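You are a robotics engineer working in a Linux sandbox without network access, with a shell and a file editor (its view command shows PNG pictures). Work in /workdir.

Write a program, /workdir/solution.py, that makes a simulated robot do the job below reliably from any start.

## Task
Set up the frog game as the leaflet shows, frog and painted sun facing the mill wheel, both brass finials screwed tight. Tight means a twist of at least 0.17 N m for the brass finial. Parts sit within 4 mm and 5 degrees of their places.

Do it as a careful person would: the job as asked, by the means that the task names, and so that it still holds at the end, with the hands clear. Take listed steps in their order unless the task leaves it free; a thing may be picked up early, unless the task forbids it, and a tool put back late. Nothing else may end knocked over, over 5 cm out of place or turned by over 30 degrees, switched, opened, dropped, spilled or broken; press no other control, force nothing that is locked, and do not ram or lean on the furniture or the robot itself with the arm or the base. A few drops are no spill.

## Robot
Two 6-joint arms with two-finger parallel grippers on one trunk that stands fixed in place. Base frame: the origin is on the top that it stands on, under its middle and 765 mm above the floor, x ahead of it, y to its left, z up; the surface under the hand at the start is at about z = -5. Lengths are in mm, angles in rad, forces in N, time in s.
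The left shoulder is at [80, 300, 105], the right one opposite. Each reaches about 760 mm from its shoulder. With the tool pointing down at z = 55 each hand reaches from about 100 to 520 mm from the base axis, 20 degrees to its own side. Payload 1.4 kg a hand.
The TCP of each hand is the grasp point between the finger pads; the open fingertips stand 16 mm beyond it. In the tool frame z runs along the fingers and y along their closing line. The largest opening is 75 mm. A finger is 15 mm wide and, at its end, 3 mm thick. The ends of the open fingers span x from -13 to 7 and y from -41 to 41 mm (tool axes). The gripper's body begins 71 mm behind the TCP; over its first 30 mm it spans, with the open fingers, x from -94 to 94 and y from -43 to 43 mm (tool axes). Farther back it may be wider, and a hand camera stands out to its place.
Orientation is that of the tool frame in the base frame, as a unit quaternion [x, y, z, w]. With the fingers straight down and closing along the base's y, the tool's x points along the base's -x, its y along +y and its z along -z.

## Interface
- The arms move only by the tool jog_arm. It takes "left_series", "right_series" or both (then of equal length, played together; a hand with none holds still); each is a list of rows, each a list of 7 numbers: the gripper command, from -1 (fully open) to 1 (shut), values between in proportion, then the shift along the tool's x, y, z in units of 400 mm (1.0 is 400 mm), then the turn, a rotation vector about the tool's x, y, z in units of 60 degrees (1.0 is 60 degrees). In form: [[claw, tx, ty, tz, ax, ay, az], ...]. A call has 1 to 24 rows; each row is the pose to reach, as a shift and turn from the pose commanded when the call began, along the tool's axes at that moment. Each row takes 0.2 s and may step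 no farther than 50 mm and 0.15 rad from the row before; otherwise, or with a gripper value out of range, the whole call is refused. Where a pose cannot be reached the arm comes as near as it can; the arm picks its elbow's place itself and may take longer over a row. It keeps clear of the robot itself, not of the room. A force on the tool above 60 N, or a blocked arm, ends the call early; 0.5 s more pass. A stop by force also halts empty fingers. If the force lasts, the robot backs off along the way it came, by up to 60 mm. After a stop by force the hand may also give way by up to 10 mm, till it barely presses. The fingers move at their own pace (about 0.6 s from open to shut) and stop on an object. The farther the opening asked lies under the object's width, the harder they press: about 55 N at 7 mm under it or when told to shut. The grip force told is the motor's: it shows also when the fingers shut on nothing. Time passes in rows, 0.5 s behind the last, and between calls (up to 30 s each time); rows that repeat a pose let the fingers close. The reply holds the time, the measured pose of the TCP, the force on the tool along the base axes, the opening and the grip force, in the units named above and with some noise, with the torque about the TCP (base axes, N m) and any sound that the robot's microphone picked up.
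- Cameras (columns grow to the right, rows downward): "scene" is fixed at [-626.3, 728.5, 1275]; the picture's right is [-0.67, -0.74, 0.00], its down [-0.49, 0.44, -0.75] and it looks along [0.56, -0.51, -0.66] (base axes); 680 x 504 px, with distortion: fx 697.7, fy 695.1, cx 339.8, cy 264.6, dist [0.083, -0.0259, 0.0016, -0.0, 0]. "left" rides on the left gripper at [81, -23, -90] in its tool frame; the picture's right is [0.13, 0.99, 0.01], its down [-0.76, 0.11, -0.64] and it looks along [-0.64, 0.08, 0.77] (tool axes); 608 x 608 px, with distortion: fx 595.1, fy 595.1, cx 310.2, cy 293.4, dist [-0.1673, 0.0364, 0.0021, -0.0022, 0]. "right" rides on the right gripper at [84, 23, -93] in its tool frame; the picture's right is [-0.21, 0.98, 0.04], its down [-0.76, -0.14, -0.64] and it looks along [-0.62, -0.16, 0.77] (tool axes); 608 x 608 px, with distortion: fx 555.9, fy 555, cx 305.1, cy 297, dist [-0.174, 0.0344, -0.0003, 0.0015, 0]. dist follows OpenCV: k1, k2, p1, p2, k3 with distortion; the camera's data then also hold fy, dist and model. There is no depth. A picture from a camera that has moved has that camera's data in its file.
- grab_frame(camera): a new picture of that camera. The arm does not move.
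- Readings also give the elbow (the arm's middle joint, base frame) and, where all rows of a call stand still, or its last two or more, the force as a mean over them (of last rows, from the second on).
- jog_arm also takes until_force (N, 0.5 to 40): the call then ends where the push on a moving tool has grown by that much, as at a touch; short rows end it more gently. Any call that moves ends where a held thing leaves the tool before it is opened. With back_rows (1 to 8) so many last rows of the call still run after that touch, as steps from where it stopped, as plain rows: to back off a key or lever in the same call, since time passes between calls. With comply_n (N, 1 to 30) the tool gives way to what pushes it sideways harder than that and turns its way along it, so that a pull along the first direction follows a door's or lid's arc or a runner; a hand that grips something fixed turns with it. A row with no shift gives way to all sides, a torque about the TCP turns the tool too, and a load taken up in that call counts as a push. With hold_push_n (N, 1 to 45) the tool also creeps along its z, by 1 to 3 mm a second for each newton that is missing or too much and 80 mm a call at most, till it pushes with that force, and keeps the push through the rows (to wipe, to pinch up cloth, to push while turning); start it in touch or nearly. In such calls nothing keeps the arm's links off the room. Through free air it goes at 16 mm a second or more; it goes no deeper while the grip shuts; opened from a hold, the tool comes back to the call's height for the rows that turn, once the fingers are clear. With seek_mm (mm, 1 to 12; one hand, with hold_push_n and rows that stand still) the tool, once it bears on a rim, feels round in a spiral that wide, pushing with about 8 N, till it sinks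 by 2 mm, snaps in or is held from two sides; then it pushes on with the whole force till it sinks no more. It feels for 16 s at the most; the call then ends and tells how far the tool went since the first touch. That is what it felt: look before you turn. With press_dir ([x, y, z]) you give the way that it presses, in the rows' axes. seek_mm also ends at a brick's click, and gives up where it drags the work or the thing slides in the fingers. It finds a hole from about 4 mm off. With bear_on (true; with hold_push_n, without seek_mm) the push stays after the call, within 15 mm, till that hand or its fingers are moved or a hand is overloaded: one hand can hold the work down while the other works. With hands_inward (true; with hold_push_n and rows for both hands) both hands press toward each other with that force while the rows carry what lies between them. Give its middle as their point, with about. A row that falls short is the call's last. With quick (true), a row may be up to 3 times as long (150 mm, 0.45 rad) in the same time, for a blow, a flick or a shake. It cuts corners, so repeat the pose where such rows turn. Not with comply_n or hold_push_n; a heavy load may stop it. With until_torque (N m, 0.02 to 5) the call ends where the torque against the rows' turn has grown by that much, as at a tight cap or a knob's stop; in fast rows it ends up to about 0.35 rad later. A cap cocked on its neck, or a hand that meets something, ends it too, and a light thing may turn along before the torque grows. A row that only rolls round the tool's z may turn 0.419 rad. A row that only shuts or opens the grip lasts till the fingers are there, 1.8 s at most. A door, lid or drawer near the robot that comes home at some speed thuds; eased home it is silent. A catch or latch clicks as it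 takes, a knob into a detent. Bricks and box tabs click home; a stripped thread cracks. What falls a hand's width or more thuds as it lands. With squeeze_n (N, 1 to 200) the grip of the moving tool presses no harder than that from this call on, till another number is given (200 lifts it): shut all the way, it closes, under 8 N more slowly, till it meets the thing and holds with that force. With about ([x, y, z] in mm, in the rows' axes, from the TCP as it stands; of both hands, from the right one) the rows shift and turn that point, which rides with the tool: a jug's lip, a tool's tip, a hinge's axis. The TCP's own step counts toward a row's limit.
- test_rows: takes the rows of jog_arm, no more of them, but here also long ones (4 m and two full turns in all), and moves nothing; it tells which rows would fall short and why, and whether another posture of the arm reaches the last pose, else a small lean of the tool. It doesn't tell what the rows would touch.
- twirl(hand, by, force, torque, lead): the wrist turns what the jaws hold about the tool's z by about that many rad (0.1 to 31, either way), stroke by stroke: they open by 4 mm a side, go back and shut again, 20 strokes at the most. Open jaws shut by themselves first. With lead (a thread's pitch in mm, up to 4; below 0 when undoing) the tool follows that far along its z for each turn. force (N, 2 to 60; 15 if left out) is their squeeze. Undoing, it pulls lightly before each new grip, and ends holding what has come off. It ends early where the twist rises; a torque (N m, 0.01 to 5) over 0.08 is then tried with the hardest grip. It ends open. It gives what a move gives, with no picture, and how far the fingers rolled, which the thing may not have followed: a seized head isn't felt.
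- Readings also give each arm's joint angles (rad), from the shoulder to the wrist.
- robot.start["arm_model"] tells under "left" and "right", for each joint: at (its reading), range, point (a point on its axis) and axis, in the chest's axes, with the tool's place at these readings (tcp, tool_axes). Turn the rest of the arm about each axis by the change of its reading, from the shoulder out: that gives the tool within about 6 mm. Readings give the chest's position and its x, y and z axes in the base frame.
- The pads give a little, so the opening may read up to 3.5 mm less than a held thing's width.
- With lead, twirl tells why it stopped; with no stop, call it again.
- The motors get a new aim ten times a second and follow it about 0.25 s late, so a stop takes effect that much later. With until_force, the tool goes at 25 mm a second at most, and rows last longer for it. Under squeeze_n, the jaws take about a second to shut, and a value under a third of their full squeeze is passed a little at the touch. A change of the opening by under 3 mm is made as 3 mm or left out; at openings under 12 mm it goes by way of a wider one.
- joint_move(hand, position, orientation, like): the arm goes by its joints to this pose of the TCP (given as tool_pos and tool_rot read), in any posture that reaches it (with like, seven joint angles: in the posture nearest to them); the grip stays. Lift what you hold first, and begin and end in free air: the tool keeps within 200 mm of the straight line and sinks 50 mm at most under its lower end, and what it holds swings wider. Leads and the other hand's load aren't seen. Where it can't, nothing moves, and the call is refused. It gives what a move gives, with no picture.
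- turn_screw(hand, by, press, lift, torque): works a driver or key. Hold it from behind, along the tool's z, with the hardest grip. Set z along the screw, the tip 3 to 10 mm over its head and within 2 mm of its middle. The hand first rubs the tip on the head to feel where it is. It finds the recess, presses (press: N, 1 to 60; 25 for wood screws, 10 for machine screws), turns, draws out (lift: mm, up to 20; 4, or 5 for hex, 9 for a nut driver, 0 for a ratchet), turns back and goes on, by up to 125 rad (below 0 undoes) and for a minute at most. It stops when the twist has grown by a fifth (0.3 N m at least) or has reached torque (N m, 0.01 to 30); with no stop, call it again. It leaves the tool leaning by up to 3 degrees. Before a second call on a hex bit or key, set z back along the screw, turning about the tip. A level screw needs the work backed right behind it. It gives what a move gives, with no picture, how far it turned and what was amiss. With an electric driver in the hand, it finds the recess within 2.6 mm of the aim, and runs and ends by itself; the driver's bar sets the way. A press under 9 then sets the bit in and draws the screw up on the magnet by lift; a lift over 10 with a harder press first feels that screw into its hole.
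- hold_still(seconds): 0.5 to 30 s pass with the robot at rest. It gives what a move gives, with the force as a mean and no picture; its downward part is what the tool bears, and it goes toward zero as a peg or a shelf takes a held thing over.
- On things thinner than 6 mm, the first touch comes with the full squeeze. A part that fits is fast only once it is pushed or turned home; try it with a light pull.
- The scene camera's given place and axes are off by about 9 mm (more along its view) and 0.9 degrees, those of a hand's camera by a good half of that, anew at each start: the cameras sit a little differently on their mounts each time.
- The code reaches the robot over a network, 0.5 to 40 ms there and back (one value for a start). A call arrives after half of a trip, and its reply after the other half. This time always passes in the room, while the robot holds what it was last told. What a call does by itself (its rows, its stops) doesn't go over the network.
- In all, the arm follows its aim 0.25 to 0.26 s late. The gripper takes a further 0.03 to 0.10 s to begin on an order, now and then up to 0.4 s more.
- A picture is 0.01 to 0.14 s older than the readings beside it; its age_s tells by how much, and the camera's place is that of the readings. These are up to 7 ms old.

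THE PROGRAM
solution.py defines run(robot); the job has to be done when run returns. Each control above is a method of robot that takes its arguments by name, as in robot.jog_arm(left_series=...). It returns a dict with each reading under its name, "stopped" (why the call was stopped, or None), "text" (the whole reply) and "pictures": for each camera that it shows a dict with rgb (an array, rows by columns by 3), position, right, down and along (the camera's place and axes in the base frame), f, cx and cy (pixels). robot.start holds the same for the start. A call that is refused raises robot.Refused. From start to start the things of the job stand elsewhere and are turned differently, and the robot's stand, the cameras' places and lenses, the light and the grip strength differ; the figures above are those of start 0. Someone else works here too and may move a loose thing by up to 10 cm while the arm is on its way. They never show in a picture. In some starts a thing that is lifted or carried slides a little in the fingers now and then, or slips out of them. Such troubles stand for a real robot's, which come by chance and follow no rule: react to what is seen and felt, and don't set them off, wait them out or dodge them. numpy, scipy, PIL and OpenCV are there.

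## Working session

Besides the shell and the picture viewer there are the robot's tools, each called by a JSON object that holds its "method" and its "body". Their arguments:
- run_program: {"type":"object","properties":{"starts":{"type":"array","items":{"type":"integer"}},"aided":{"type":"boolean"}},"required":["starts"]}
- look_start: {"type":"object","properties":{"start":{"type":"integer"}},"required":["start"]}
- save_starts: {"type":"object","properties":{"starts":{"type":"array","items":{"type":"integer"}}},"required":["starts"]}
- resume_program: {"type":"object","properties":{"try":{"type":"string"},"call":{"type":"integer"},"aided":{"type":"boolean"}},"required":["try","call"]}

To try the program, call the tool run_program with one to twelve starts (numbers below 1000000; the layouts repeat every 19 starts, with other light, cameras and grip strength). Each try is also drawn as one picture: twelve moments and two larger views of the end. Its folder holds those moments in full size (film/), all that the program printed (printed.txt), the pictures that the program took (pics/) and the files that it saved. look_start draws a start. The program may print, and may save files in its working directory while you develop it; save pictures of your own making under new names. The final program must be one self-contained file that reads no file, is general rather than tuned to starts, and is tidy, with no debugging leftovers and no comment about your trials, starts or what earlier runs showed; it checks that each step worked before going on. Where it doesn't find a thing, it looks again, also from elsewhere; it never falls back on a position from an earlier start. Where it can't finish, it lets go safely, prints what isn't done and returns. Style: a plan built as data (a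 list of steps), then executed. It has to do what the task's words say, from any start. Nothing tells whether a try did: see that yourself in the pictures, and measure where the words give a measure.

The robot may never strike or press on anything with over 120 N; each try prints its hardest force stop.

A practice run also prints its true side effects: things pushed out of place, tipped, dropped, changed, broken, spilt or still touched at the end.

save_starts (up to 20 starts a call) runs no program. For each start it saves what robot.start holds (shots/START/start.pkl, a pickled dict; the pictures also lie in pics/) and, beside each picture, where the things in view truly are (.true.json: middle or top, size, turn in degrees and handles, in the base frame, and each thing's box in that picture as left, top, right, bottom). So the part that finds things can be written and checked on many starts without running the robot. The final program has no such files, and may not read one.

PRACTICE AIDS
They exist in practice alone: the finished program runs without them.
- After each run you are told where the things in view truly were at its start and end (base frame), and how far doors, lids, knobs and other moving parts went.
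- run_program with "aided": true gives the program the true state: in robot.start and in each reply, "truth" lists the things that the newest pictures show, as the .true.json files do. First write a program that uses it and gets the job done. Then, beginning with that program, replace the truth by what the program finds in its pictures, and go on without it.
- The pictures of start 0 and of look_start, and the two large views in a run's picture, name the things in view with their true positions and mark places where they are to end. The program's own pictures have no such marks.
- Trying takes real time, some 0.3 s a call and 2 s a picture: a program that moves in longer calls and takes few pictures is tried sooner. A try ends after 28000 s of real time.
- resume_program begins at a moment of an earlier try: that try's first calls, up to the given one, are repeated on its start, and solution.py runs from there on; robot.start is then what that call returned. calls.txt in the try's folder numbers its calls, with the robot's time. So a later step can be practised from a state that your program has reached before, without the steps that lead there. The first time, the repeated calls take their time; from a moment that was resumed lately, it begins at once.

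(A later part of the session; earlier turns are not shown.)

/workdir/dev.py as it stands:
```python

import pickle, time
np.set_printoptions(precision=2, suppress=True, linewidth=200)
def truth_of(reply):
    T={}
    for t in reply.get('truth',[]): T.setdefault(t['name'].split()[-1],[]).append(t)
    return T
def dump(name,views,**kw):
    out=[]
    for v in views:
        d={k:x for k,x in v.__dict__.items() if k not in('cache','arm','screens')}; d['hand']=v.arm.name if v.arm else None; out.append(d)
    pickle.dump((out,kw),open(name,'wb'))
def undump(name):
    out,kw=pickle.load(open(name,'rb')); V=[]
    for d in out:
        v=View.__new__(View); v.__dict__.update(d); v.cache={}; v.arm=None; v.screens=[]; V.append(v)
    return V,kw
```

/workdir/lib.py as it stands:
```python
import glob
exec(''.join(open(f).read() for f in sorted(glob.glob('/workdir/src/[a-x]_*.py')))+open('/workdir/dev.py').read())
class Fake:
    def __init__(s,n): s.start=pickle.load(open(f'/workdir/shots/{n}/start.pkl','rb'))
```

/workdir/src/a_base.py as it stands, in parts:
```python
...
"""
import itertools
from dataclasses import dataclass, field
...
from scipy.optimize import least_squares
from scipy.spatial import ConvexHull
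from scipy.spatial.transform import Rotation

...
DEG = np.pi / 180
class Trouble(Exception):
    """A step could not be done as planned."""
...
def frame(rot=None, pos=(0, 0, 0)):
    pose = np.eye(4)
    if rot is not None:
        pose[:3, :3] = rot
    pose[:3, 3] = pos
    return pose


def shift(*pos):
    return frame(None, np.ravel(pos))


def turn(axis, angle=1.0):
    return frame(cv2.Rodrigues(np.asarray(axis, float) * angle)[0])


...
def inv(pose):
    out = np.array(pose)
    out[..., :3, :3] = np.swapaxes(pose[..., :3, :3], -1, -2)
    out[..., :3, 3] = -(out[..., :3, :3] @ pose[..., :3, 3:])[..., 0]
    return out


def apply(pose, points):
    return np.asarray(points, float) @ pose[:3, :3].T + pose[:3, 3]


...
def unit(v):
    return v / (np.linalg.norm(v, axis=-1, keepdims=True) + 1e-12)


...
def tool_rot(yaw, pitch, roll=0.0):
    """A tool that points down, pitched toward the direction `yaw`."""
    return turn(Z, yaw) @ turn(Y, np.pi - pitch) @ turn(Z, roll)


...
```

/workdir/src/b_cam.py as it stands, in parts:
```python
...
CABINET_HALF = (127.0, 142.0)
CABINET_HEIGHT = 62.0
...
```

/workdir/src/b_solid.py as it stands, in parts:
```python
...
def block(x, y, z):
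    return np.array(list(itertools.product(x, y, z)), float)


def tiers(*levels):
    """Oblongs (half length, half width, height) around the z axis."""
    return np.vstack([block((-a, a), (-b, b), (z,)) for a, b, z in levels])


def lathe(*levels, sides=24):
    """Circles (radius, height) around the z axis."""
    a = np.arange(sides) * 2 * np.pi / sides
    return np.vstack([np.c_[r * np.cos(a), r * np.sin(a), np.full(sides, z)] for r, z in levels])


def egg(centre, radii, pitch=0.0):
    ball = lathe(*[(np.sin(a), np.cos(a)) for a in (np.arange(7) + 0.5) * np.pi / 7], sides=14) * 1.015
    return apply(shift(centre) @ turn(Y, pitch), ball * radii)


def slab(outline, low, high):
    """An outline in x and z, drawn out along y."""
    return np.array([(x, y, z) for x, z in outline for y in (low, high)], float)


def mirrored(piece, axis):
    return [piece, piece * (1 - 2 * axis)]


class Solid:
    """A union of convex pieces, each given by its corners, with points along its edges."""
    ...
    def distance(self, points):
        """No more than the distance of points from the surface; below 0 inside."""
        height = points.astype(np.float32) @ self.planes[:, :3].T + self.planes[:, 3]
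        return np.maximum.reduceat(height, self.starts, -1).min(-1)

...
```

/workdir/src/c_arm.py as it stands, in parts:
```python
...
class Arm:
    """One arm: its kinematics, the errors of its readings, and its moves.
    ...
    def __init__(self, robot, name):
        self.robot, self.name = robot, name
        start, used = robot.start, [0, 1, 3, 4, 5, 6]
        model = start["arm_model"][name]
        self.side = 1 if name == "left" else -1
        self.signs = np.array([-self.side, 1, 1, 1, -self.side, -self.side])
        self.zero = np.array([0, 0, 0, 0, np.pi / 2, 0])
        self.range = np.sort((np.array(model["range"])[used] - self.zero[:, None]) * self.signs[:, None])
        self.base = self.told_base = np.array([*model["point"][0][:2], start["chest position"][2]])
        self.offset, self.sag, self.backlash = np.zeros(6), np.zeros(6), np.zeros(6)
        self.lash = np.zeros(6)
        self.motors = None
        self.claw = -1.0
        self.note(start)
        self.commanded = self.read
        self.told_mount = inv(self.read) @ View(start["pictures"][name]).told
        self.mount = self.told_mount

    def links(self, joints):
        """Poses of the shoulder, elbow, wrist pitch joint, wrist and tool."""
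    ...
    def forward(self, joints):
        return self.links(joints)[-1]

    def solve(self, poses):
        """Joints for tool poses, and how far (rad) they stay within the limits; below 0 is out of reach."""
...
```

View /workdir/v/a.png

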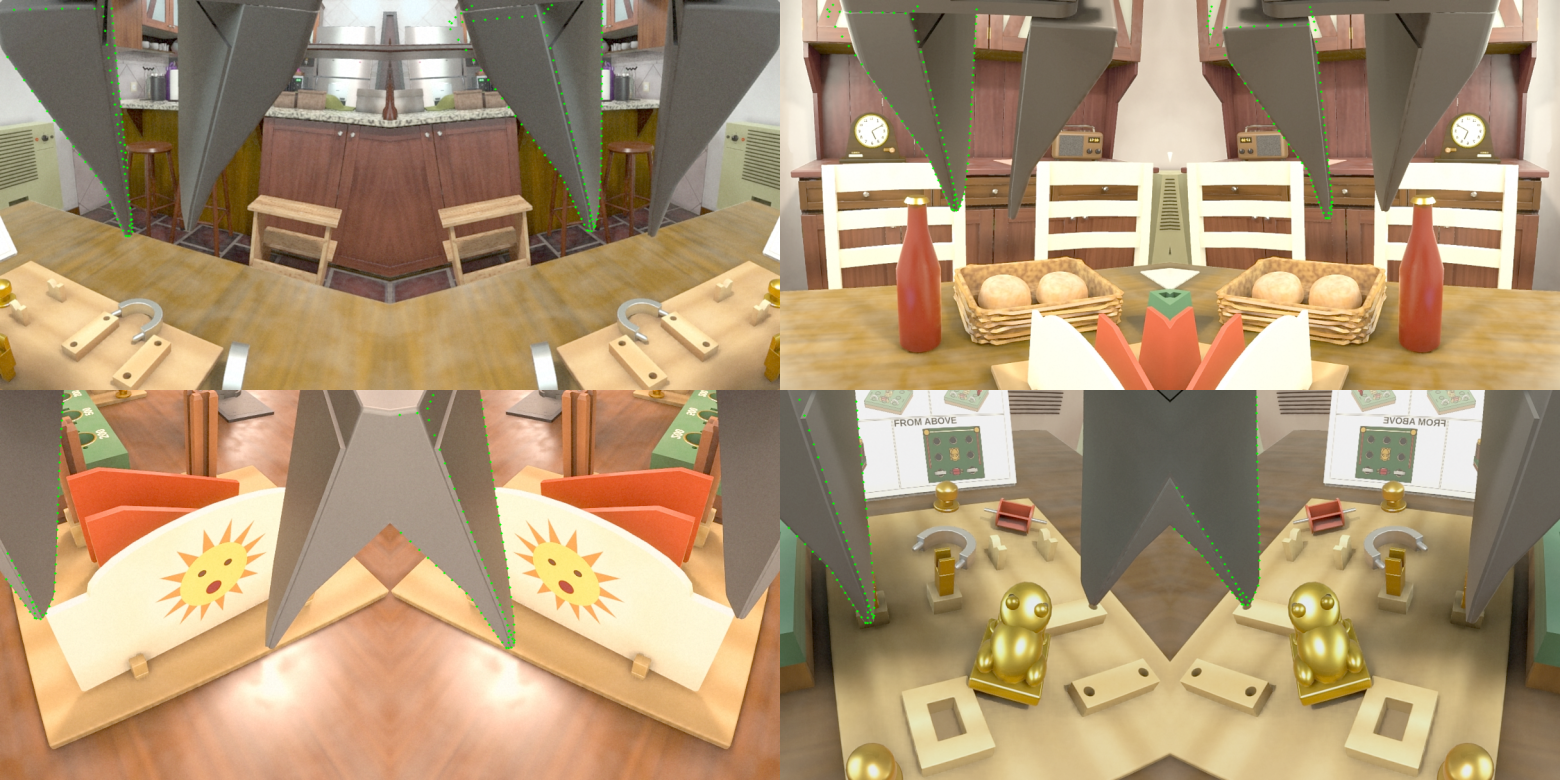

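```bash
cd /workdir; rm -f v/*; cat > src/c_parts.py <<'E'


# ---------------------------------------------------------------- the gripper

OPEN_WIDTH = 75.0
PAD = 8.0
FINGER = np.array([(14.5, 4, -5, 0, 2.1), (2, 6.6, -15.8, 0, 5), (-13, 6.3, -29.7, 0.8, 7.8),
                   (-71, 7, -82, 4.2, 32)])


@functools.lru_cache(None)
def gripper_solid(width):
    levels = [block((front, rear), (width / 2 + inner, width / 2 + outer), (z,))
              for z, front, rear, inner, outer in FINGER]
    fingers = [piece for pair in zip(levels, levels[1:]) for piece in mirrored(np.vstack(pair), Y)]
    return Solid(fingers + [block((-94, 7), (-68, 68), (-100, -68))], 4)


def gripper_balls(width):
    """Balls (x, y, z, radius) that fill the gripper."""
    balls = []
    for z in (14, 9, 4, -2, -10, -20, -32, -46, -62):
        front, rear, inner, outer = (np.interp(-z, -FINGER[:, 0], FINGER[:, k]) for k in range(1, 5))
        r = max((outer - inner) / 2, 1.5)
        for x in np.linspace(front - r, rear + r, int((front - rear) / max(2.4 * r, 6)) + 1):
            balls += [(x, side * (width / 2 + inner + r), z, r) for side in (-1, 1)]
    balls += [(x, y, -86, 18) for x in (-76, -44, -11) for y in (-50, -17, 17, 50)]
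    return np.array(balls + [(-44, 0, z, 33) for z in (-115, -145, -170)])


# ---------------------------------------------------------------- the parts

def pinches(points, axis, width, ahead, tilts, cost=0.0):
    """Grips (tool pose, width, cost) that close along `axis` with the pads at the points.

    The tool points along `ahead`, tilted about the axis.
    """
    grips = []
    for point, tilt, side in itertools.product(points, tilts, (-1, 1)):
        z = apply(turn(axis, tilt * DEG), ahead)
        rot = np.c_[np.cross(side * axis, z), side * axis, z]
        grips.append((frame(rot, point - PAD * z), width, cost + abs(tilt) / 90))
    return grips


def turns(axis, count):
    return [turn(axis, 2 * np.pi * k / count) for k in range(count)]


class Kind:
    """A kind of part, in a frame in which it stands upright on its seat at z = 0.

    `groups` are lists of convex pieces, and each group gets one box for keeping clear of it.
    `twins` are the turns that leave it alike, `downs` the ways in which it may lie,
    and `depth` is how far it goes into its seat.
    """

    def __init__(self, name, groups, grips=(), twins=(np.eye(4),), downs=(-Z,), depth=0.0, step=2.0):
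        self.name, self.twins, self.depth = name, twins, depth
        self.solid = Solid([piece for group in groups for piece in group], step)
        self.bounds = np.array([(np.vstack(g).min(0), np.vstack(g).max(0)) for g in groups])
        hull = ConvexHull(self.solid.corners)
        self.rests = []
        for down in downs:
            *normal, offset = hull.equations[(hull.equations[:, :3] @ down).argmax()]
            level = frame(Rotation.align_vectors([-Z], [normal])[0].as_matrix())
            self.rests.append(shift(*-apply(level, self.solid.middle)[:2], -offset) @ level)
        grips = [g for g in grips if self.admits(g[0], g[1] + 6)]
        self.grips, self.widths, self.costs = (np.array([g[k] for g in grips]) for k in range(3))
        spots = self.solid.points[np.unique((self.solid.points // (3 * step)), axis=0, return_index=True)[1]]
        self.balls = np.c_[spots, np.zeros(len(spots))]

    def admits(self, tool, width):
        balls = gripper_balls(width)
        return all((self.solid.distance(apply(tool, balls[:, :3] - back * Z)) > balls[:, 3] - 0.5).all()
                   for back in (0, 8, 18, 30))


def frog_kind():
    body = [egg((3, 0, 19), (24.5, 16.8, 15), 0.45), *mirrored(egg((11, 16.5, 13), (14, 6.5, 7.5)), Y)]
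    head = [egg((-16, 0, 39), (17, 17.5, 8), 0.5), egg((-17, 0, 25), (16.5, 16.2, 4.5)),
            *mirrored(egg((-10, 9, 46), (4.5,) * 3), Y)]
    tilts = range(-60, 61, 10)
    grips = (pinches([(x, 0, z) for x in (-4, 2) for z in (7, 10)], Y, 44, -Z, tilts)
             + pinches([(0, 0, z) for z in (7, 10)], X, 54, -Z, tilts, 0.6))
    return Kind("frog", [[tiers((27.3, 22.3, 0), (27.3, 22.3, 8.5))], body, head,
                         [tiers((11.7, 7.7, 0), (11.7, 7.7, -12), (10.2, 6.2, -14))]], grips,
                downs=[-Z, *mirrored(unit(0.7 * X - Z), X), *mirrored(unit(0.8 * Y - Z), Y),
                       *mirrored(unit(Y + 0.2 * Z), Y), unit(X + 0.5 * Z), -X], depth=14)


def fork_kind():
    prong = slab([(2.7, 23), (8, 23), (8, 36), (4.9, 36), (2.7, 31.7)], -5.8, 5.8)
    points, tilts = [(0, 0, z) for z in (14, 20)], range(-70, 71, 10)
    return Kind("fork", [[tiers((8, 5.8, 0), (8, 5.8, 23)), *mirrored(prong, X)],
                         [tiers((4.8, 3.8, 0), (4.8, 3.8, -12), (3.8, 2.8, -14))]],
                pinches(points, Y, 12, -Z, tilts) + pinches(points, X, 16, -Z, tilts),
                turns(Z, 2), [-Z, unit(X - 0.05 * Z), unit(Y - 0.05 * Z)], 14, 1.5)


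def wheel_kind():
    discs = [apply(turn(X, np.pi / 2), d) for d in mirrored(lathe((16, 16), (16, 18)), Z)]
    axle = apply(turn(X, np.pi / 2), lathe((1.9, -35), (1.9, 35), sides=8))
    grips = (pinches([(0, 0, -4)], X, 31, -Z, range(-40, 41, 10))
             + pinches([(0, 0, 12)], Y, 36, -Z, [0], 1.0))
    grips = [(spin @ tool, width, cost) for spin in turns(Y, 18) for tool, width, cost in grips]
    return Kind("wheel", [discs + [apply(turn(X, np.pi / 2), lathe((14.5, -16), (14.5, 16)))], [axle]], grips,
                turns(Y, 18), [-Z, unit(0.2 * Y - Z)], 13)


def bridge_kind():
    ring = [[(r * np.cos(a), 8 + r * np.sin(a)) for r in (20.2, 29)] for a in np.linspace(0, np.pi, 13)]
    arch = [slab(a + b, -7.9, 7.9) for a, b in zip(ring, ring[1:])]
    legs = mirrored(block((20.2, 29), (-7.9, 7.9), (0, 8)), X)
    pins = mirrored(lathe((2.9, 0), (2.9, -9.7), (1.7, -12), sides=10) + 24 * X, X)
    tilts = range(-90, 91, 10)
    grips = (pinches([(0, 0, 31)], Y, 16, -Z, range(-60, 61, 10))
             + pinches([(0, y, z) for y in (-2, 0, 2) for z in (7, 10)], X, 58, -Z, tilts, 0.2))
    for a in np.array([15, 50, 90, 130, 165]) * DEG:
        out = np.array([np.cos(a), 0, np.sin(a)])
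        for side in (-1, 1):
            grips += pinches([8 * Z + 24.5 * out], out, 9, side * Y, range(-30, 31, 15), 0.8)
    return Kind("bridge", [arch[:3] + legs[:1], arch[3:9], arch[9:] + legs[1:], pins[:1], pins[1:]], grips,
                turns(Z, 2), [Y, -Z], 12)


POST_HEIGHT, STUD = 100.0, 9.0


def post_kind():
    pillar = np.vstack([block((3.3, 13), (3.3, 13), (0, POST_HEIGHT - 4)), block((4.8, 11.7), (4.8, 11.7), (POST_HEIGHT,))])
    body = [tiers((7.1, 7.1, 0), (7.1, 7.1, POST_HEIGHT)), *[apply(t, pillar) for t in turns(Z, 4)]]
    grips = [(t @ tool, width, cost) for t in turns(Z, 2)[:1] + turns(Z, 4)[1:2]
             for tool, width, cost in pinches([(0, 0, z) for z in (72, 84)], Y, 26, -Z, range(-70, 71, 10))]
    return Kind("post", [body, [lathe((2.8, POST_HEIGHT), (2.8, POST_HEIGHT + STUD), sides=10)],
                         [tiers((7.7, 7.7, 0), (7.7, 7.7, -25), (6, 6, -28))]], grips, turns(Z, 4), [-Z, Y], 28, 4)


def panel_kind():
    a = np.linspace(0, np.pi, 17)
    arch = slab(np.c_[90 * np.cos(a), 95 + 30 * np.sin(a)], -3, 3)
    points = [(x, 0, 95 + 30 * np.sqrt(1 - (x / 90) ** 2) - 14) for x in (-70, -50, -25, 0, 25, 50, 70)]
    return Kind("panel", [[block((-117.3, 117.3), (-3, 3), (0, 95))], [arch]],
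                [g for p in points for g in pinches([p], Y, 6, -Z, range(-60, 61, 10), abs(p[0]) / 60)],
                depth=POST_HEIGHT, step=6)


def fence_kind():
    outline = [(-29.6, 0), (132.3, 0), (132.3, 95), (105.3, 95), (-29.6, 39.5)]
    points = [(x, 0, 39.5 + 0.411 * (x + 29.6) - 15) for x in (35, 50, 65, 80, 95)]
    return Kind("fence", [[slab(outline, -3, 3)], [tiers((15.3, 3, 0), (15.3, 3, -9.5), (13.8, 1.8, -12))]],
                [g for p in points for g in pinches([p], Y, 6, -Z, range(-70, 71, 10), abs(p[0] - 62) / 60)],
                depth=POST_HEIGHT, step=5)


def finial_kind():
    knob = lathe((12.4, 14), (12.4, 26.5), (10.8, 29.2), (6.2, 31.2), (0.5, 32))
    grips = [(t @ tool, width, cost) for t in turns(Z, 36)[:18]
             for tool, width, cost in pinches([(0, 0, 19)], Y, 25, -Z, range(-60, 61, 10))]
    return Kind("finial", [[lathe((15, 0), (15, 3)), lathe((7.5, 3), (7.5, 14), sides=16), knob]], grips,
                turns(Z, 36), [-Z, unit(X + 0.1 * Z)], STUD)


def board_kind():
    holders = [(-100, 60, 26, 22, 16), (-110, -60, 11, 32, 13.5), (-40, -60, 11, 32, 13.5), (10, 90, 12, 12, 15.5),
               (10, 30, 12, 12, 15.5), (50, -33, 12, 4, 24.5), (50, -87, 12, 4, 24.5)]
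    return Kind("board", [[block((-165, 165), (-125, 125), (-BOARD, 0))]]
                + [[block((x - a, x + a), (y - b, y + b), (0, h))] for x, y, a, b, h in holders], step=4)


BOARD = 8.5
KINDS = {kind.name: kind for kind in (
    frog_kind(), fork_kind(), wheel_kind(), bridge_kind(), post_kind(), panel_kind(), fence_kind(), finial_kind(),
    board_kind(), Kind("cabinet", [[tiers((*CABINET_HALF, -CABINET_HEIGHT), (*CABINET_HALF, 0))]], step=10))}
E
git mv 2>/dev/null; mv src/c_arm.py src/d_arm.py; sed -i 's/^import itertools/import functools\nimport itertools/' src/a_base.py; sed -i '/^OPEN_WIDTH = 75.0/d' src/d_arm.py
python3 - <<'E'
import time;t=time.time()
from lib import *
print(time.time()-t)
for k in KINDS.values(): print(k.name,len(k.grips),len(k.solid.points),len(k.solid.planes),len(k.balls),[round(np.arccos(r[2,2])/DEG) for r in k.rests])
print(len(gripper_balls(20)))
E
```

```text
1.0577747821807861
frog 114 1903 618 322 [0, 39, 39, 41, 41, 101, 101, 117, 97]
fork 120 312 30 84 [0, 90, 90]
wheel 360 768 88 164 [7, 7]
bridge 306 408 128 92 [90, 0]
post 120 474 68 132 [0, 90]
panel 164 249 25 76 [0]
fence 132 219 17 62 [0]
finial 468 744 142 120 [0, 96]
board 0 928 48 298 [0]
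cabinet 0 236 6 80 [0]
79
```

```bash
cd /workdir; sed -i 's/turns(Y, 18), \[-Z, unit(0.2 \* Y - Z)\], 13)/turns(Y, 18), depth=13)/' src/c_parts.py; cat > src/e_room.py <<'E'


# ---------------------------------------------------------------- keeping clear

@dataclass(eq=False)
class Thing:
    kind: Kind
    pose: np.ndarray
    seat: np.ndarray = None

    @property
    def middle(self):
        return apply(self.pose, self.kind.solid.middle)


def box_distance(points, bounds):
    out = np.maximum(bounds[0] - points, points - bounds[1])
    return np.linalg.norm(out.clip(0), axis=-1) + out.max(-1).clip(None, 0)


def arm_balls(arm, joints, width, load=None):
    """Centres and radii of balls that fill the hand with its load, and then the arm's links."""
    shoulder, elbow, pitch, wrist, tool = arm.links(joints)
    camera = arm.mount[:3, 3]
    balls = [gripper_balls(width), [(*camera, 21)], [(*(u * camera + (1 - u) * np.array([-10, 0, -110])), 16)
                                                   for u in (0.3, 0.65)]]
    if load is not None:
        balls.append(np.c_[apply(load[1], load[0].kind.balls[:, :3]), load[0].kind.balls[:, 3]])
    chain = [(tool, np.vstack(balls)), (pitch, [(0, 0, 0, 42), (0, 0, 40, 40)]),
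             (elbow, [(-60, 0, z, 40) for z in range(0, 241, 48)]),
             (shoulder, [(0, 0, z, 48) for z in range(104, 265, 53)])]
    centres = [np.asarray(b)[:, :3] @ np.swapaxes(f[..., :3, :3], -1, -2) + f[..., None, :3, 3] for f, b in chain]
    return np.concatenate(centres, -2).astype(np.float32), np.concatenate([np.asarray(b)[:, 3] for _, b in chain])


class Room:
    """What is known to stand on the table."""

    FAR = 40.0

    def __init__(self, arms):
        self.arms = arms
        self.things = []
        self.zones = [(np.eye(4), np.array([(-60, -55, -20), (55, 55, 900)]))]
        self.table = 0.0
        self.random = np.random.default_rng(0)

    def of(self, name):
        return [t for t in self.things if t.kind.name == name]

    def boxes(self, skip=()):
        held = [arm.load[0] for arm in self.arms if arm.load]
        return self.zones + [(t.pose, b) for t in self.things if t not in skip and t not in held for b in t.kind.bounds]

    def distance(self, points, radii, boxes):
        """How far balls stay from the boxes, up to FAR."""
        flat, reach = points.reshape(-1, 3), np.broadcast_to(radii, points.shape[:-1]).ravel()
        apart = np.full(len(flat), self.FAR, np.float32)
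        low, high = flat.T - (reach + self.FAR), flat.T + (reach + self.FAR)
        least, most = low.min(1), high.max(1)
        for pose, bounds in boxes:
            corners = apply(pose, block(*bounds.T))
            a, b = corners.min(0), corners.max(0)
            if (a < most).all() and (b > least).all():
                near = np.flatnonzero(low[2] < b[2])
                for k in (0, 1):
                    near = near[(low[k, near] < b[k]) & (high[k, near] > a[k])]
                apart[near] = np.minimum(apart[near], box_distance(apply(inv(pose), flat[near]), bounds) - reach[near])
        return apart.reshape(points.shape[:-1])

    def clearance(self, arm, joints, width=None, load=None, skip=(), alone=False):
        """The least distance of the arm from everything else, for each row of joints."""
        joints = np.reshape(joints, (-1, 6))
        if not len(joints):
            return np.zeros(0)
        points, radii = arm_balls(arm, joints, arm.width if width is None else width, load)
        bulk = radii > 15
        spare = np.where(bulk, 4.0, 0.0)
        apart = np.minimum(self.distance(points, radii, self.boxes(skip)), points[..., 2] - radii - self.table) - spare
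        hand = slice(0, len(radii) - 12)
        column = np.hypot(*(points[:, hand, :2] - arm.base[:2]).T).T - 62
        apart[:, hand] = np.minimum(apart[:, hand], np.maximum(column, points[:, hand, 2] - 160) - radii[hand])
        least = apart.min(1)
        front = np.flatnonzero(bulk[hand])[-3:]
        own = np.linalg.norm(points[:, front, None] - points[:, None, -8:], axis=-1) - radii[front, None] - radii[-8:]
        least = np.minimum(least, own.min((1, 2)) + 10)
        for other in self.arms:
            if other is not arm and not alone:
                centres, sizes = arm_balls(other, other.joints, other.width, other.load)
                centres, sizes = np.vstack([centres, other.base]), np.r_[sizes, 70]
                near = (np.linalg.norm(centres[:, None] - points[:, 0], axis=-1) < 420).any(0)
                between_arms = cdist(points[near].reshape(-1, 3), centres) - sizes
                least[near] = np.minimum(least[near], (between_arms.min(1).reshape(-1, len(radii)) - radii).min(1) - 15)
        return least

    def route(self, arm, goal, margin=18.0):
        """Joint angles that lead to `goal` with room to spare, or None."""
        start = arm.joints
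        ends = self.clearance(arm, [start, goal], load=arm.load)
        end_points = arm.forward(np.array([start, goal]))[:, :3, 3]

        def free(a, b):
            way = np.linspace(a, b, int(effort(a, b) / 0.035) + 2)
            from_ends = np.linalg.norm(arm.forward(way)[:, None, :3, 3] - end_points, axis=-1)
            needed = np.minimum(margin, (np.minimum(ends, margin) - 1.5 + 0.15 * from_ends).min(1))
            return (self.clearance(arm, way, load=arm.load) >= needed).all()

        def raised(joints):
            lifts = [arm.solve(shift(0, 0, up) @ arm.forward(joints)) for up in (40, 90)]
            return [q for q, room in lifts if room > 0.02] + [
                np.clip(joints + tilt, *(arm.range.T + arm.offset + [[0.03], [-0.03]]))
                for tilt in ([0, -0.15, 0, 0, 0, 0], [0, -0.35, 0, 0, 0, 0], [0, -0.3, -0.2, 0, 0, 0],
                             [0, -0.6, 0, 0, 0, 0], [0, -0.4, 0.3, -0.3, 0, 0])]

        if free(start, goal):
            return [goal]
        around = (start + goal) / 2 + self.random.normal(size=(150, 6)) * [0.4, 0.35, 0.35, 0.4, 0.3, 0.5] - [0, 0.3, 0, 0, 0, 0]
        around = around[arm.solve(arm.forward(around))[1] > 0.05]
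        nodes = np.vstack([raised(start), raised(goal), around])
        nodes = np.vstack([start, nodes[self.clearance(arm, nodes, load=arm.load) > margin][:60], goal])
        lengths, checked = effort(nodes[:, None], nodes) + 0.15, {}
        lengths[0, -1] = np.inf
        for _ in range(250):
            total, before = dijkstra(lengths, indices=0, return_predecessors=True)
            if not np.isfinite(total[-1]):
                break
            path = [len(nodes) - 1]
            while path[0]:
                path.insert(0, before[path[0]])
            for leg in zip(path, path[1:]):
                if leg not in checked:
                    checked[leg] = free(*nodes[list(leg)])
                if not checked[leg]:
                    lengths[leg] = np.inf
                    break
            else:
                return list(nodes[path[1:]])
        return None

    def in_sight(self, eyes, point, skip=()):
        line = point + np.linspace(0.08, 1, 24)[:, None, None] * (eyes - point)
        return self.distance(line, 0.0, self.boxes(skip)).min(0) > 1

    def vantages(self, arm, point, distance, skip=(), steep=0.5):
        """Joints from which the hand's camera sees `point` just beyond the fingertips."""
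        rots = np.array([tool_rot(*angles) for angles in itertools.product(
            np.arange(-180, 180, 20) * DEG, np.arange(0, 71, 14) * DEG, np.arange(-110, 111, 22) * DEG)])
        sight = arm.mount[:3, 3] + distance * unit(np.array([0, 0, 50]) - arm.mount[:3, 3])
        rots[:, :3, 3] = point - rots[:, :3, :3] @ sight
        joints, room = arm.solve(rots)
        eyes = (rots @ arm.mount)[:, :3, 3]
        good = (room > 0.08) & (unit(eyes - point)[:, 2] > steep)
        joints, eyes = joints[good], eyes[good]
        if len(joints):
            good = (self.clearance(arm, joints, load=arm.load) > 22) & self.in_sight(eyes, point, skip)
            joints, eyes = joints[good], eyes[good]
        return joints, unit(eyes - point)

    # ------------------------------------------------------------ grips

    def grip_costs(self, arm, thing, poses, rise, wanted=None):
        """The cost of each grip on a thing at each of its poses; infinite where the arm can't do it.

        The hand must be able to come and go along its fingers, and to rise with the thing.
        """
        kind = thing.kind
        tools = np.asarray(poses)[:, None] @ kind.grips
        stages = [tools, tools @ shift(0, 0, -APPROACH / 2), tools @ shift(0, 0, -APPROACH), shift(0, 0, rise) @ tools]
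        joints, room = arm.solve(np.array(stages))
        room = room.min(0)
        costs = np.where((room > 0.04) & (True if wanted is None else wanted), 0.06 / room.clip(0.02), np.inf)
        for width in np.unique(kind.widths):
            for stage in joints:
                left = np.isfinite(costs) & (kind.widths == width)
                clear = self.clearance(arm, stage[left], min(width + GRIP_SPARE, OPEN_WIDTH), skip=[thing], alone=True)
                costs[left] += np.where(clear > 0.3, 0.5 / (1 + clear.clip(0)) ** 1.5, np.inf)
        return costs

    def free_spots(self, arm, thing):
        """A few places on the table, in easy reach, where a thing can be set down for a new grip."""
        ring = [arm.base[:2] + r * np.array([np.cos(a), np.sin(a)])
                for r in (210, 250, 290, 330) for a in np.arange(-95, 50, 9) * DEG]
        spots = np.c_[ring, np.full(len(ring), self.table + 4)]
        clear = self.distance(spots, 45.0, self.boxes([thing]))
        chosen = []
        for k in np.argsort(-clear.clip(None, 30) + np.abs(np.linalg.norm(spots - arm.base, axis=1) - 270) / 10):
            if clear[k] > 0 and all(np.linalg.norm(spots[k] - s) > 110 for s in chosen):
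                chosen.append(spots[k])
        return [s - 4 * Z for s in chosen[:3]]

    def next_grip(self, arm, thing, goals, rise, shunned=()):
        """The grip to take now, and the pose to bring the thing to: a goal, or a stop on the way."""
        kind = thing.kind
        now = self.grip_costs(arm, thing, [thing.pose], min(kind.depth, 30) + 8)[0] + kind.costs
        now[list(shunned)] += 3
        if not np.isfinite(now).any():
            raise Trouble(f"the {kind.name} can't be gripped where it is")
        direct = now + self.grip_costs(arm, thing, goals, rise, np.isfinite(now))
        if direct.min() < DIRECT_LIMIT:
            goal, grip = np.unravel_index(direct.argmin(), direct.shape)
            return grip, goals[goal], True
        last = self.grip_costs(arm, thing, goals, rise).min(0) + kind.costs
        rest = kind.rests[0] if kind.name != "bridge" or thing.pose[1, 2] == 9 else kind.rests[0]
        stops = np.array([shift(spot) @ turn(Z, yaw) @ rest @ flip for spot in self.free_spots(arm, thing)
                          for yaw in np.arange(0, 360, 20) * DEG
                          for flip in (kind.twins if kind.name == "bridge" else kind.twins[:1])])
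        costs = self.grip_costs(arm, thing, stops, 20) if len(stops) else np.full((1, len(now)), np.inf)
        onward = (costs + last).min(1)
        further = (costs + onward[:, None]).min(0) + kind.costs + STOP_COST
        total = now + costs + STOP_COST + np.minimum(onward, (costs + further).min(1))[:, None]
        if np.isfinite(direct.min()) and direct.min() <= total.min():
            goal, grip = np.unravel_index(direct.argmin(), direct.shape)
            return grip, goals[goal], True
        if not np.isfinite(total.min()):
            raise Trouble(f"no grip brings the {kind.name} to its place")
        stop, grip = np.unravel_index(total.argmin(), total.shape)
        return grip, stops[stop], False


APPROACH, GRIP_SPARE = 36.0, 12.0
DIRECT_LIMIT, STOP_COST = 3.0, 1.5


def effort(a, b):
    return np.linalg.norm((a - b) * [1, 1, 0.8, 0.6, 0.5, 0.4], axis=-1)
E
python3 - <<'E'
s=open('/workdir/src/a_base.py').read()
s=s.replace("from scipy.spatial import ConvexHull\n","from scipy.sparse.csgraph import dijkstra\nfrom scipy.spatial import ConvexHull\nfrom scipy.spatial.distance import cdist\n")
open('/workdir/src/a_base.py','w').write(s)
s=open('/workdir/src/d_arm.py').read()
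s=s.replace("        self.claw = -1.0\n","        self.claw = -1.0\n        self.load = None\n")
open('/workdir/src/d_arm.py','w').write(s)
E
cat >> dev.py <<'E'
def truth_things(T,W=np.eye(4)):
    "rough poses from the truth lists (tilted things are guessed)"
    out=[]
    for name,K in KINDS.items():
        for t in T.get(name,[]):
            if name=='board': continue
            yaw=t['yaw']+(0 if name in('bridge','panel') else 90); rest=K.rests[0]
            if name=='bridge': rest=turn(X,np.pi/2) if t['tilt']>45 else np.eye(4)
            elif name in('wheel','panel','fence','cabinet') or t['tilt']<20: rest=np.eye(4)
            else: rest=min(K.rests,key=lambda r:abs(np.arccos(r[2,2])/DEG-t['tilt']))
            rot=frame((turn(Z,yaw*DEG)@rest)[:3,:3]); P=shift(t['centre'])@rot@shift(-K.solid.middle)
            if t['tilt']>20 and name!='wheel': P[2,3]+=t['foot_top_z'][0]-apply(P,K.solid.corners)[:,2].min()
            out.append(Thing(K,W@P))
    return out
def saved_truth(s):
    import json; T={}
    for c in ('scene','left','right'):
        for t in json.load(open(f'/workdir/shots/{s}/pics/000_{c}.true.json'))['things']:
            L=T.setdefault(t['name'].split()[-1],[])
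            if all(x['centre']!=t['centre'] for x in L): L.append(t)
    return T
SEATS=[('frog',shift(0,0,0)),('fork',shift(-85,27,0)),('fork',shift(-85,-27,0)),('wheel',shift(-85,0,25)),
  ('bridge',shift(-85,80,0)@turn(Z,np.pi/2)),('bridge',shift(-85,-80,0)@turn(Z,np.pi/2)),('post',shift(110,125,0)),('post',shift(110,-125,0)),
  ('panel',shift(110,0,0)@turn(Z,np.pi/2)),('fence',shift(-30,125,0)),('fence',shift(-30,-125,0)),('finial',shift(110,125,100)),('finial',shift(110,-125,100))]
def truth_room(arms,T,W=np.eye(4)):
    room=Room(arms); room.things=truth_things(T,W); cab=room.of('cabinet')[0].pose; room.table=cab[2,3]-62
    room.things.append(Thing(KINDS['board'],cab@shift(-85,-280,-62+BOARD)))
    room.zones.append((cab@shift(223,-201,-62+133)@turn(Y,20*DEG),np.array([(-8,-195,-145),(30,195,145)])))
    return room,cab
E
cat > t8.py <<'E'
from lib import *
import sys
for s in map(int,sys.argv[1:]):
    F=Fake(s); R,L=Arm(F,'right'),Arm(F,'left'); room,cab=truth_room([R,L],saved_truth(s)); out=[]; t0=time.time()
    for name,seat in SEATS:
        c=[t for t in room.of(name) if t.seat is None]
        if not c: continue
        th=c[0]; K=th.kind; goals=np.array([cab@seat@t for t in K.twins]); txt=name[:3]+':'
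        try:
            for hop in range(4):
                g,P,done=room.next_grip(R,th,goals,K.depth+8)
                a=np.arccos(-(th.pose@K.grips[g])[2,2])/DEG; b=np.arccos(-(P@K.grips[g])[2,2])/DEG
                txt+='%d[%.0f/%.0f]'%(K.widths[g],a,b); th.pose=P
                if done: break
        except Trouble as e: txt+='XX'+('pick' if 'where' in str(e) else 'goal')
        th.pose=goals[0]; th.seat=seat; out.append(txt)
    print(s,' '.join(out),'%.0fs'%(time.time()-t0))
E
python3 t8.py 0 1 2 3 4 5 6 7 8 9 & python3 t8.py 10 11 12 13 14 15 16 17 18; wait
```

```text
10 fro:44[0/0] for:12[10/10] for:12[10/10] whe:31[0/20] bri:16[10/10] bri:58[30/30]58[40/50] pos:26[40/40] pos:26[30/30] pan:XXgoal fen:6[40/40] fen:6[40/40] fin:25[40/40] 1s
11 fro:44[10/10] for:12[10/10] for:12[10/10] whe:31[20/28] bri:16[10/10] bri:58[30/30]58[40/50] pos:26[40/40] pos:26[30/30] pan:XXgoal fen:6[40/40] fen:6[40/40] fin:25[40/40] fin:25[30/30] 1s
12 fro:XXpick for:12[20/20] for:12[10/10] whe:31[0/20] bri:16[0/0] bri:16[20/20] pos:26[40/40] pos:26[40/40] pan:XXgoal fen:6[40/40] fen:6[40/40] fin:25[40/40] fin:25[40/40] 1s
13 fro:44[10/10] for:12[10/10] for:12[10/10] whe:31[30/30] bri:16[10/10] bri:XXgoal pos:26[40/40] pos:26[30/30] pan:XXgoal fen:6[40/40] fen:6[40/40] fin:25[40/40] fin:25[40/40] 1s
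14 fro:XXpick for:12[10/10] for:12[10/10] whe:31[0/20] bri:XXpick bri:XXgoal pos:26[30/30] pos:26[30/30] pan:XXgoal fen:6[40/40] fen:6[40/40] fin:25[40/40] fin:25[30/30] 1s
15 fro:44[0/0]44[10/10] for:12[10/10] for:12[10/10] whe:31[20/28] bri:16[10/10] bri:58[20/20]58[40/50] pos:26[40/40] pos:26[40/40] pan:XXgoal fen:6[40/40] fen:6[40/40] fin:25[40/40] fin:25[40/40] 2s
16 fro:44[10/10] for:12[10/10] for:12[10/10] whe:31[30/36] bri:XXpick bri:XXpick pos:26[50/50] pos:26[40/40] pan:XXgoal fen:6[50/50] fen:6[40/40] fin:25[40/40] fin:25[40/40] 1s
17 fro:44[10/10] for:12[10/10] for:12[10/10] whe:31[20/28] bri:XXpick bri:58[10/10]58[40/50] pos:26[40/40] pos:26[30/30] pan:XXgoal fen:6[40/40] fen:6[40/40] fin:25[40/40] fin:25[40/40] 1s
18 fro:44[30/30]44[10/10] for:12[20/20] for:12[20/20] whe:31[10/22] bri:XXpick bri:58[20/70] pos:26[40/40] pos:26[40/40] pan:XXgoal fen:6[40/40] fen:6[40/40] fin:25[40/40] fin:25[40/40] 2s
0 fro:44[0/0]44[10/10] for:12[10/10] for:12[10/10] whe:31[20/20] bri:9[0/0]58[40/50] bri:58[0/0]58[40/50] pos:26[40/40] pos:26[30/30] pan:XXgoal fen:6[40/40] fen:6[40/40] fin:25[40/40] fin:25[40/40] 2s
1 fro:XXpick for:12[10/10] for:12[10/10] whe:31[10/22] bri:58[0/0]58[40/50] bri:XXgoal pos:26[40/40] pos:26[30/30] pan:XXgoal fen:6[50/50] fen:6[40/40] fin:25[40/40] fin:25[40/40] 2s
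2 fro:44[0/0]44[10/10] for:12[10/10] for:12[10/10] whe:31[10/22] bri:16[20/20] bri:9[0/0]58[40/50] pos:26[50/50] pos:26[40/40] pan:XXgoal fen:6[40/40] fen:6[40/40] fin:XXgoal fin:25[40/40] 3s
3 fro:44[10/10]44[10/10] for:12[10/10] for:12[10/10] whe:31[20/28] bri:58[0/0]58[40/50] bri:16[0/0] pos:26[30/30] pos:26[30/30] pan:XXgoal fen:6[40/40] fen:6[40/40] fin:XXpick fin:25[30/30] 2s
4 fro:44[0/0]44[10/10] for:12[10/10] for:12[10/10] whe:31[0/20] bri:16[10/10] bri:58[0/0]58[40/50] pos:26[30/30] pos:26[30/30] pan:XXgoal fen:6[40/40] fen:6[40/40] fin:XXpick fin:25[30/30] 1s
5 fro:44[10/10] for:12[10/10] for:12[10/10] whe:31[10/22] bri:16[10/10] bri:58[40/40]58[40/50] pos:26[40/40] pos:26[40/40] pan:XXpick fen:6[50/50] fen:6[40/40] fin:25[40/40] fin:25[40/40] 1s
6 fro:44[29/10] for:12[10/10] for:12[10/10] whe:36[40/33]31[7/20] bri:XXpick bri:58[40/40]58[40/50] pos:26[40/40] pos:26[30/30] pan:XXgoal fen:6[40/40] fen:6[40/40] fin:25[40/40] fin:25[40/40] 2s
7 fro:44[20/20] for:12[10/10] for:12[10/10] whe:31[20/28] bri:58[40/40]58[40/50] bri:58[40/40]58[40/50] pos:26[50/50] pos:26[40/40] pan:XXgoal fen:6[50/50] fen:6[40/40] fin:25[40/40] fin:25[40/40] 2s
8 fro:44[0/0]44[10/10] for:12[10/10] for:12[10/10] whe:36[40/33]31[7/20] bri:XXpick bri:58[0/0]58[40/50] pos:26[40/40] pos:26[40/40] pan:XXgoal fen:6[40/40] fen:6[40/40] fin:25[40/40] fin:25[40/40] 2s
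9 fro:XXpick for:12[10/10] for:12[10/10] whe:XXpick bri:16[20/20] bri:58[40/40]58[40/50] pos:26[40/40] pos:26[40/40] pan:XXgoal fen:6[40/40] fen:6[40/40] fin:25[40/40] fin:25[40/40] 1s
```

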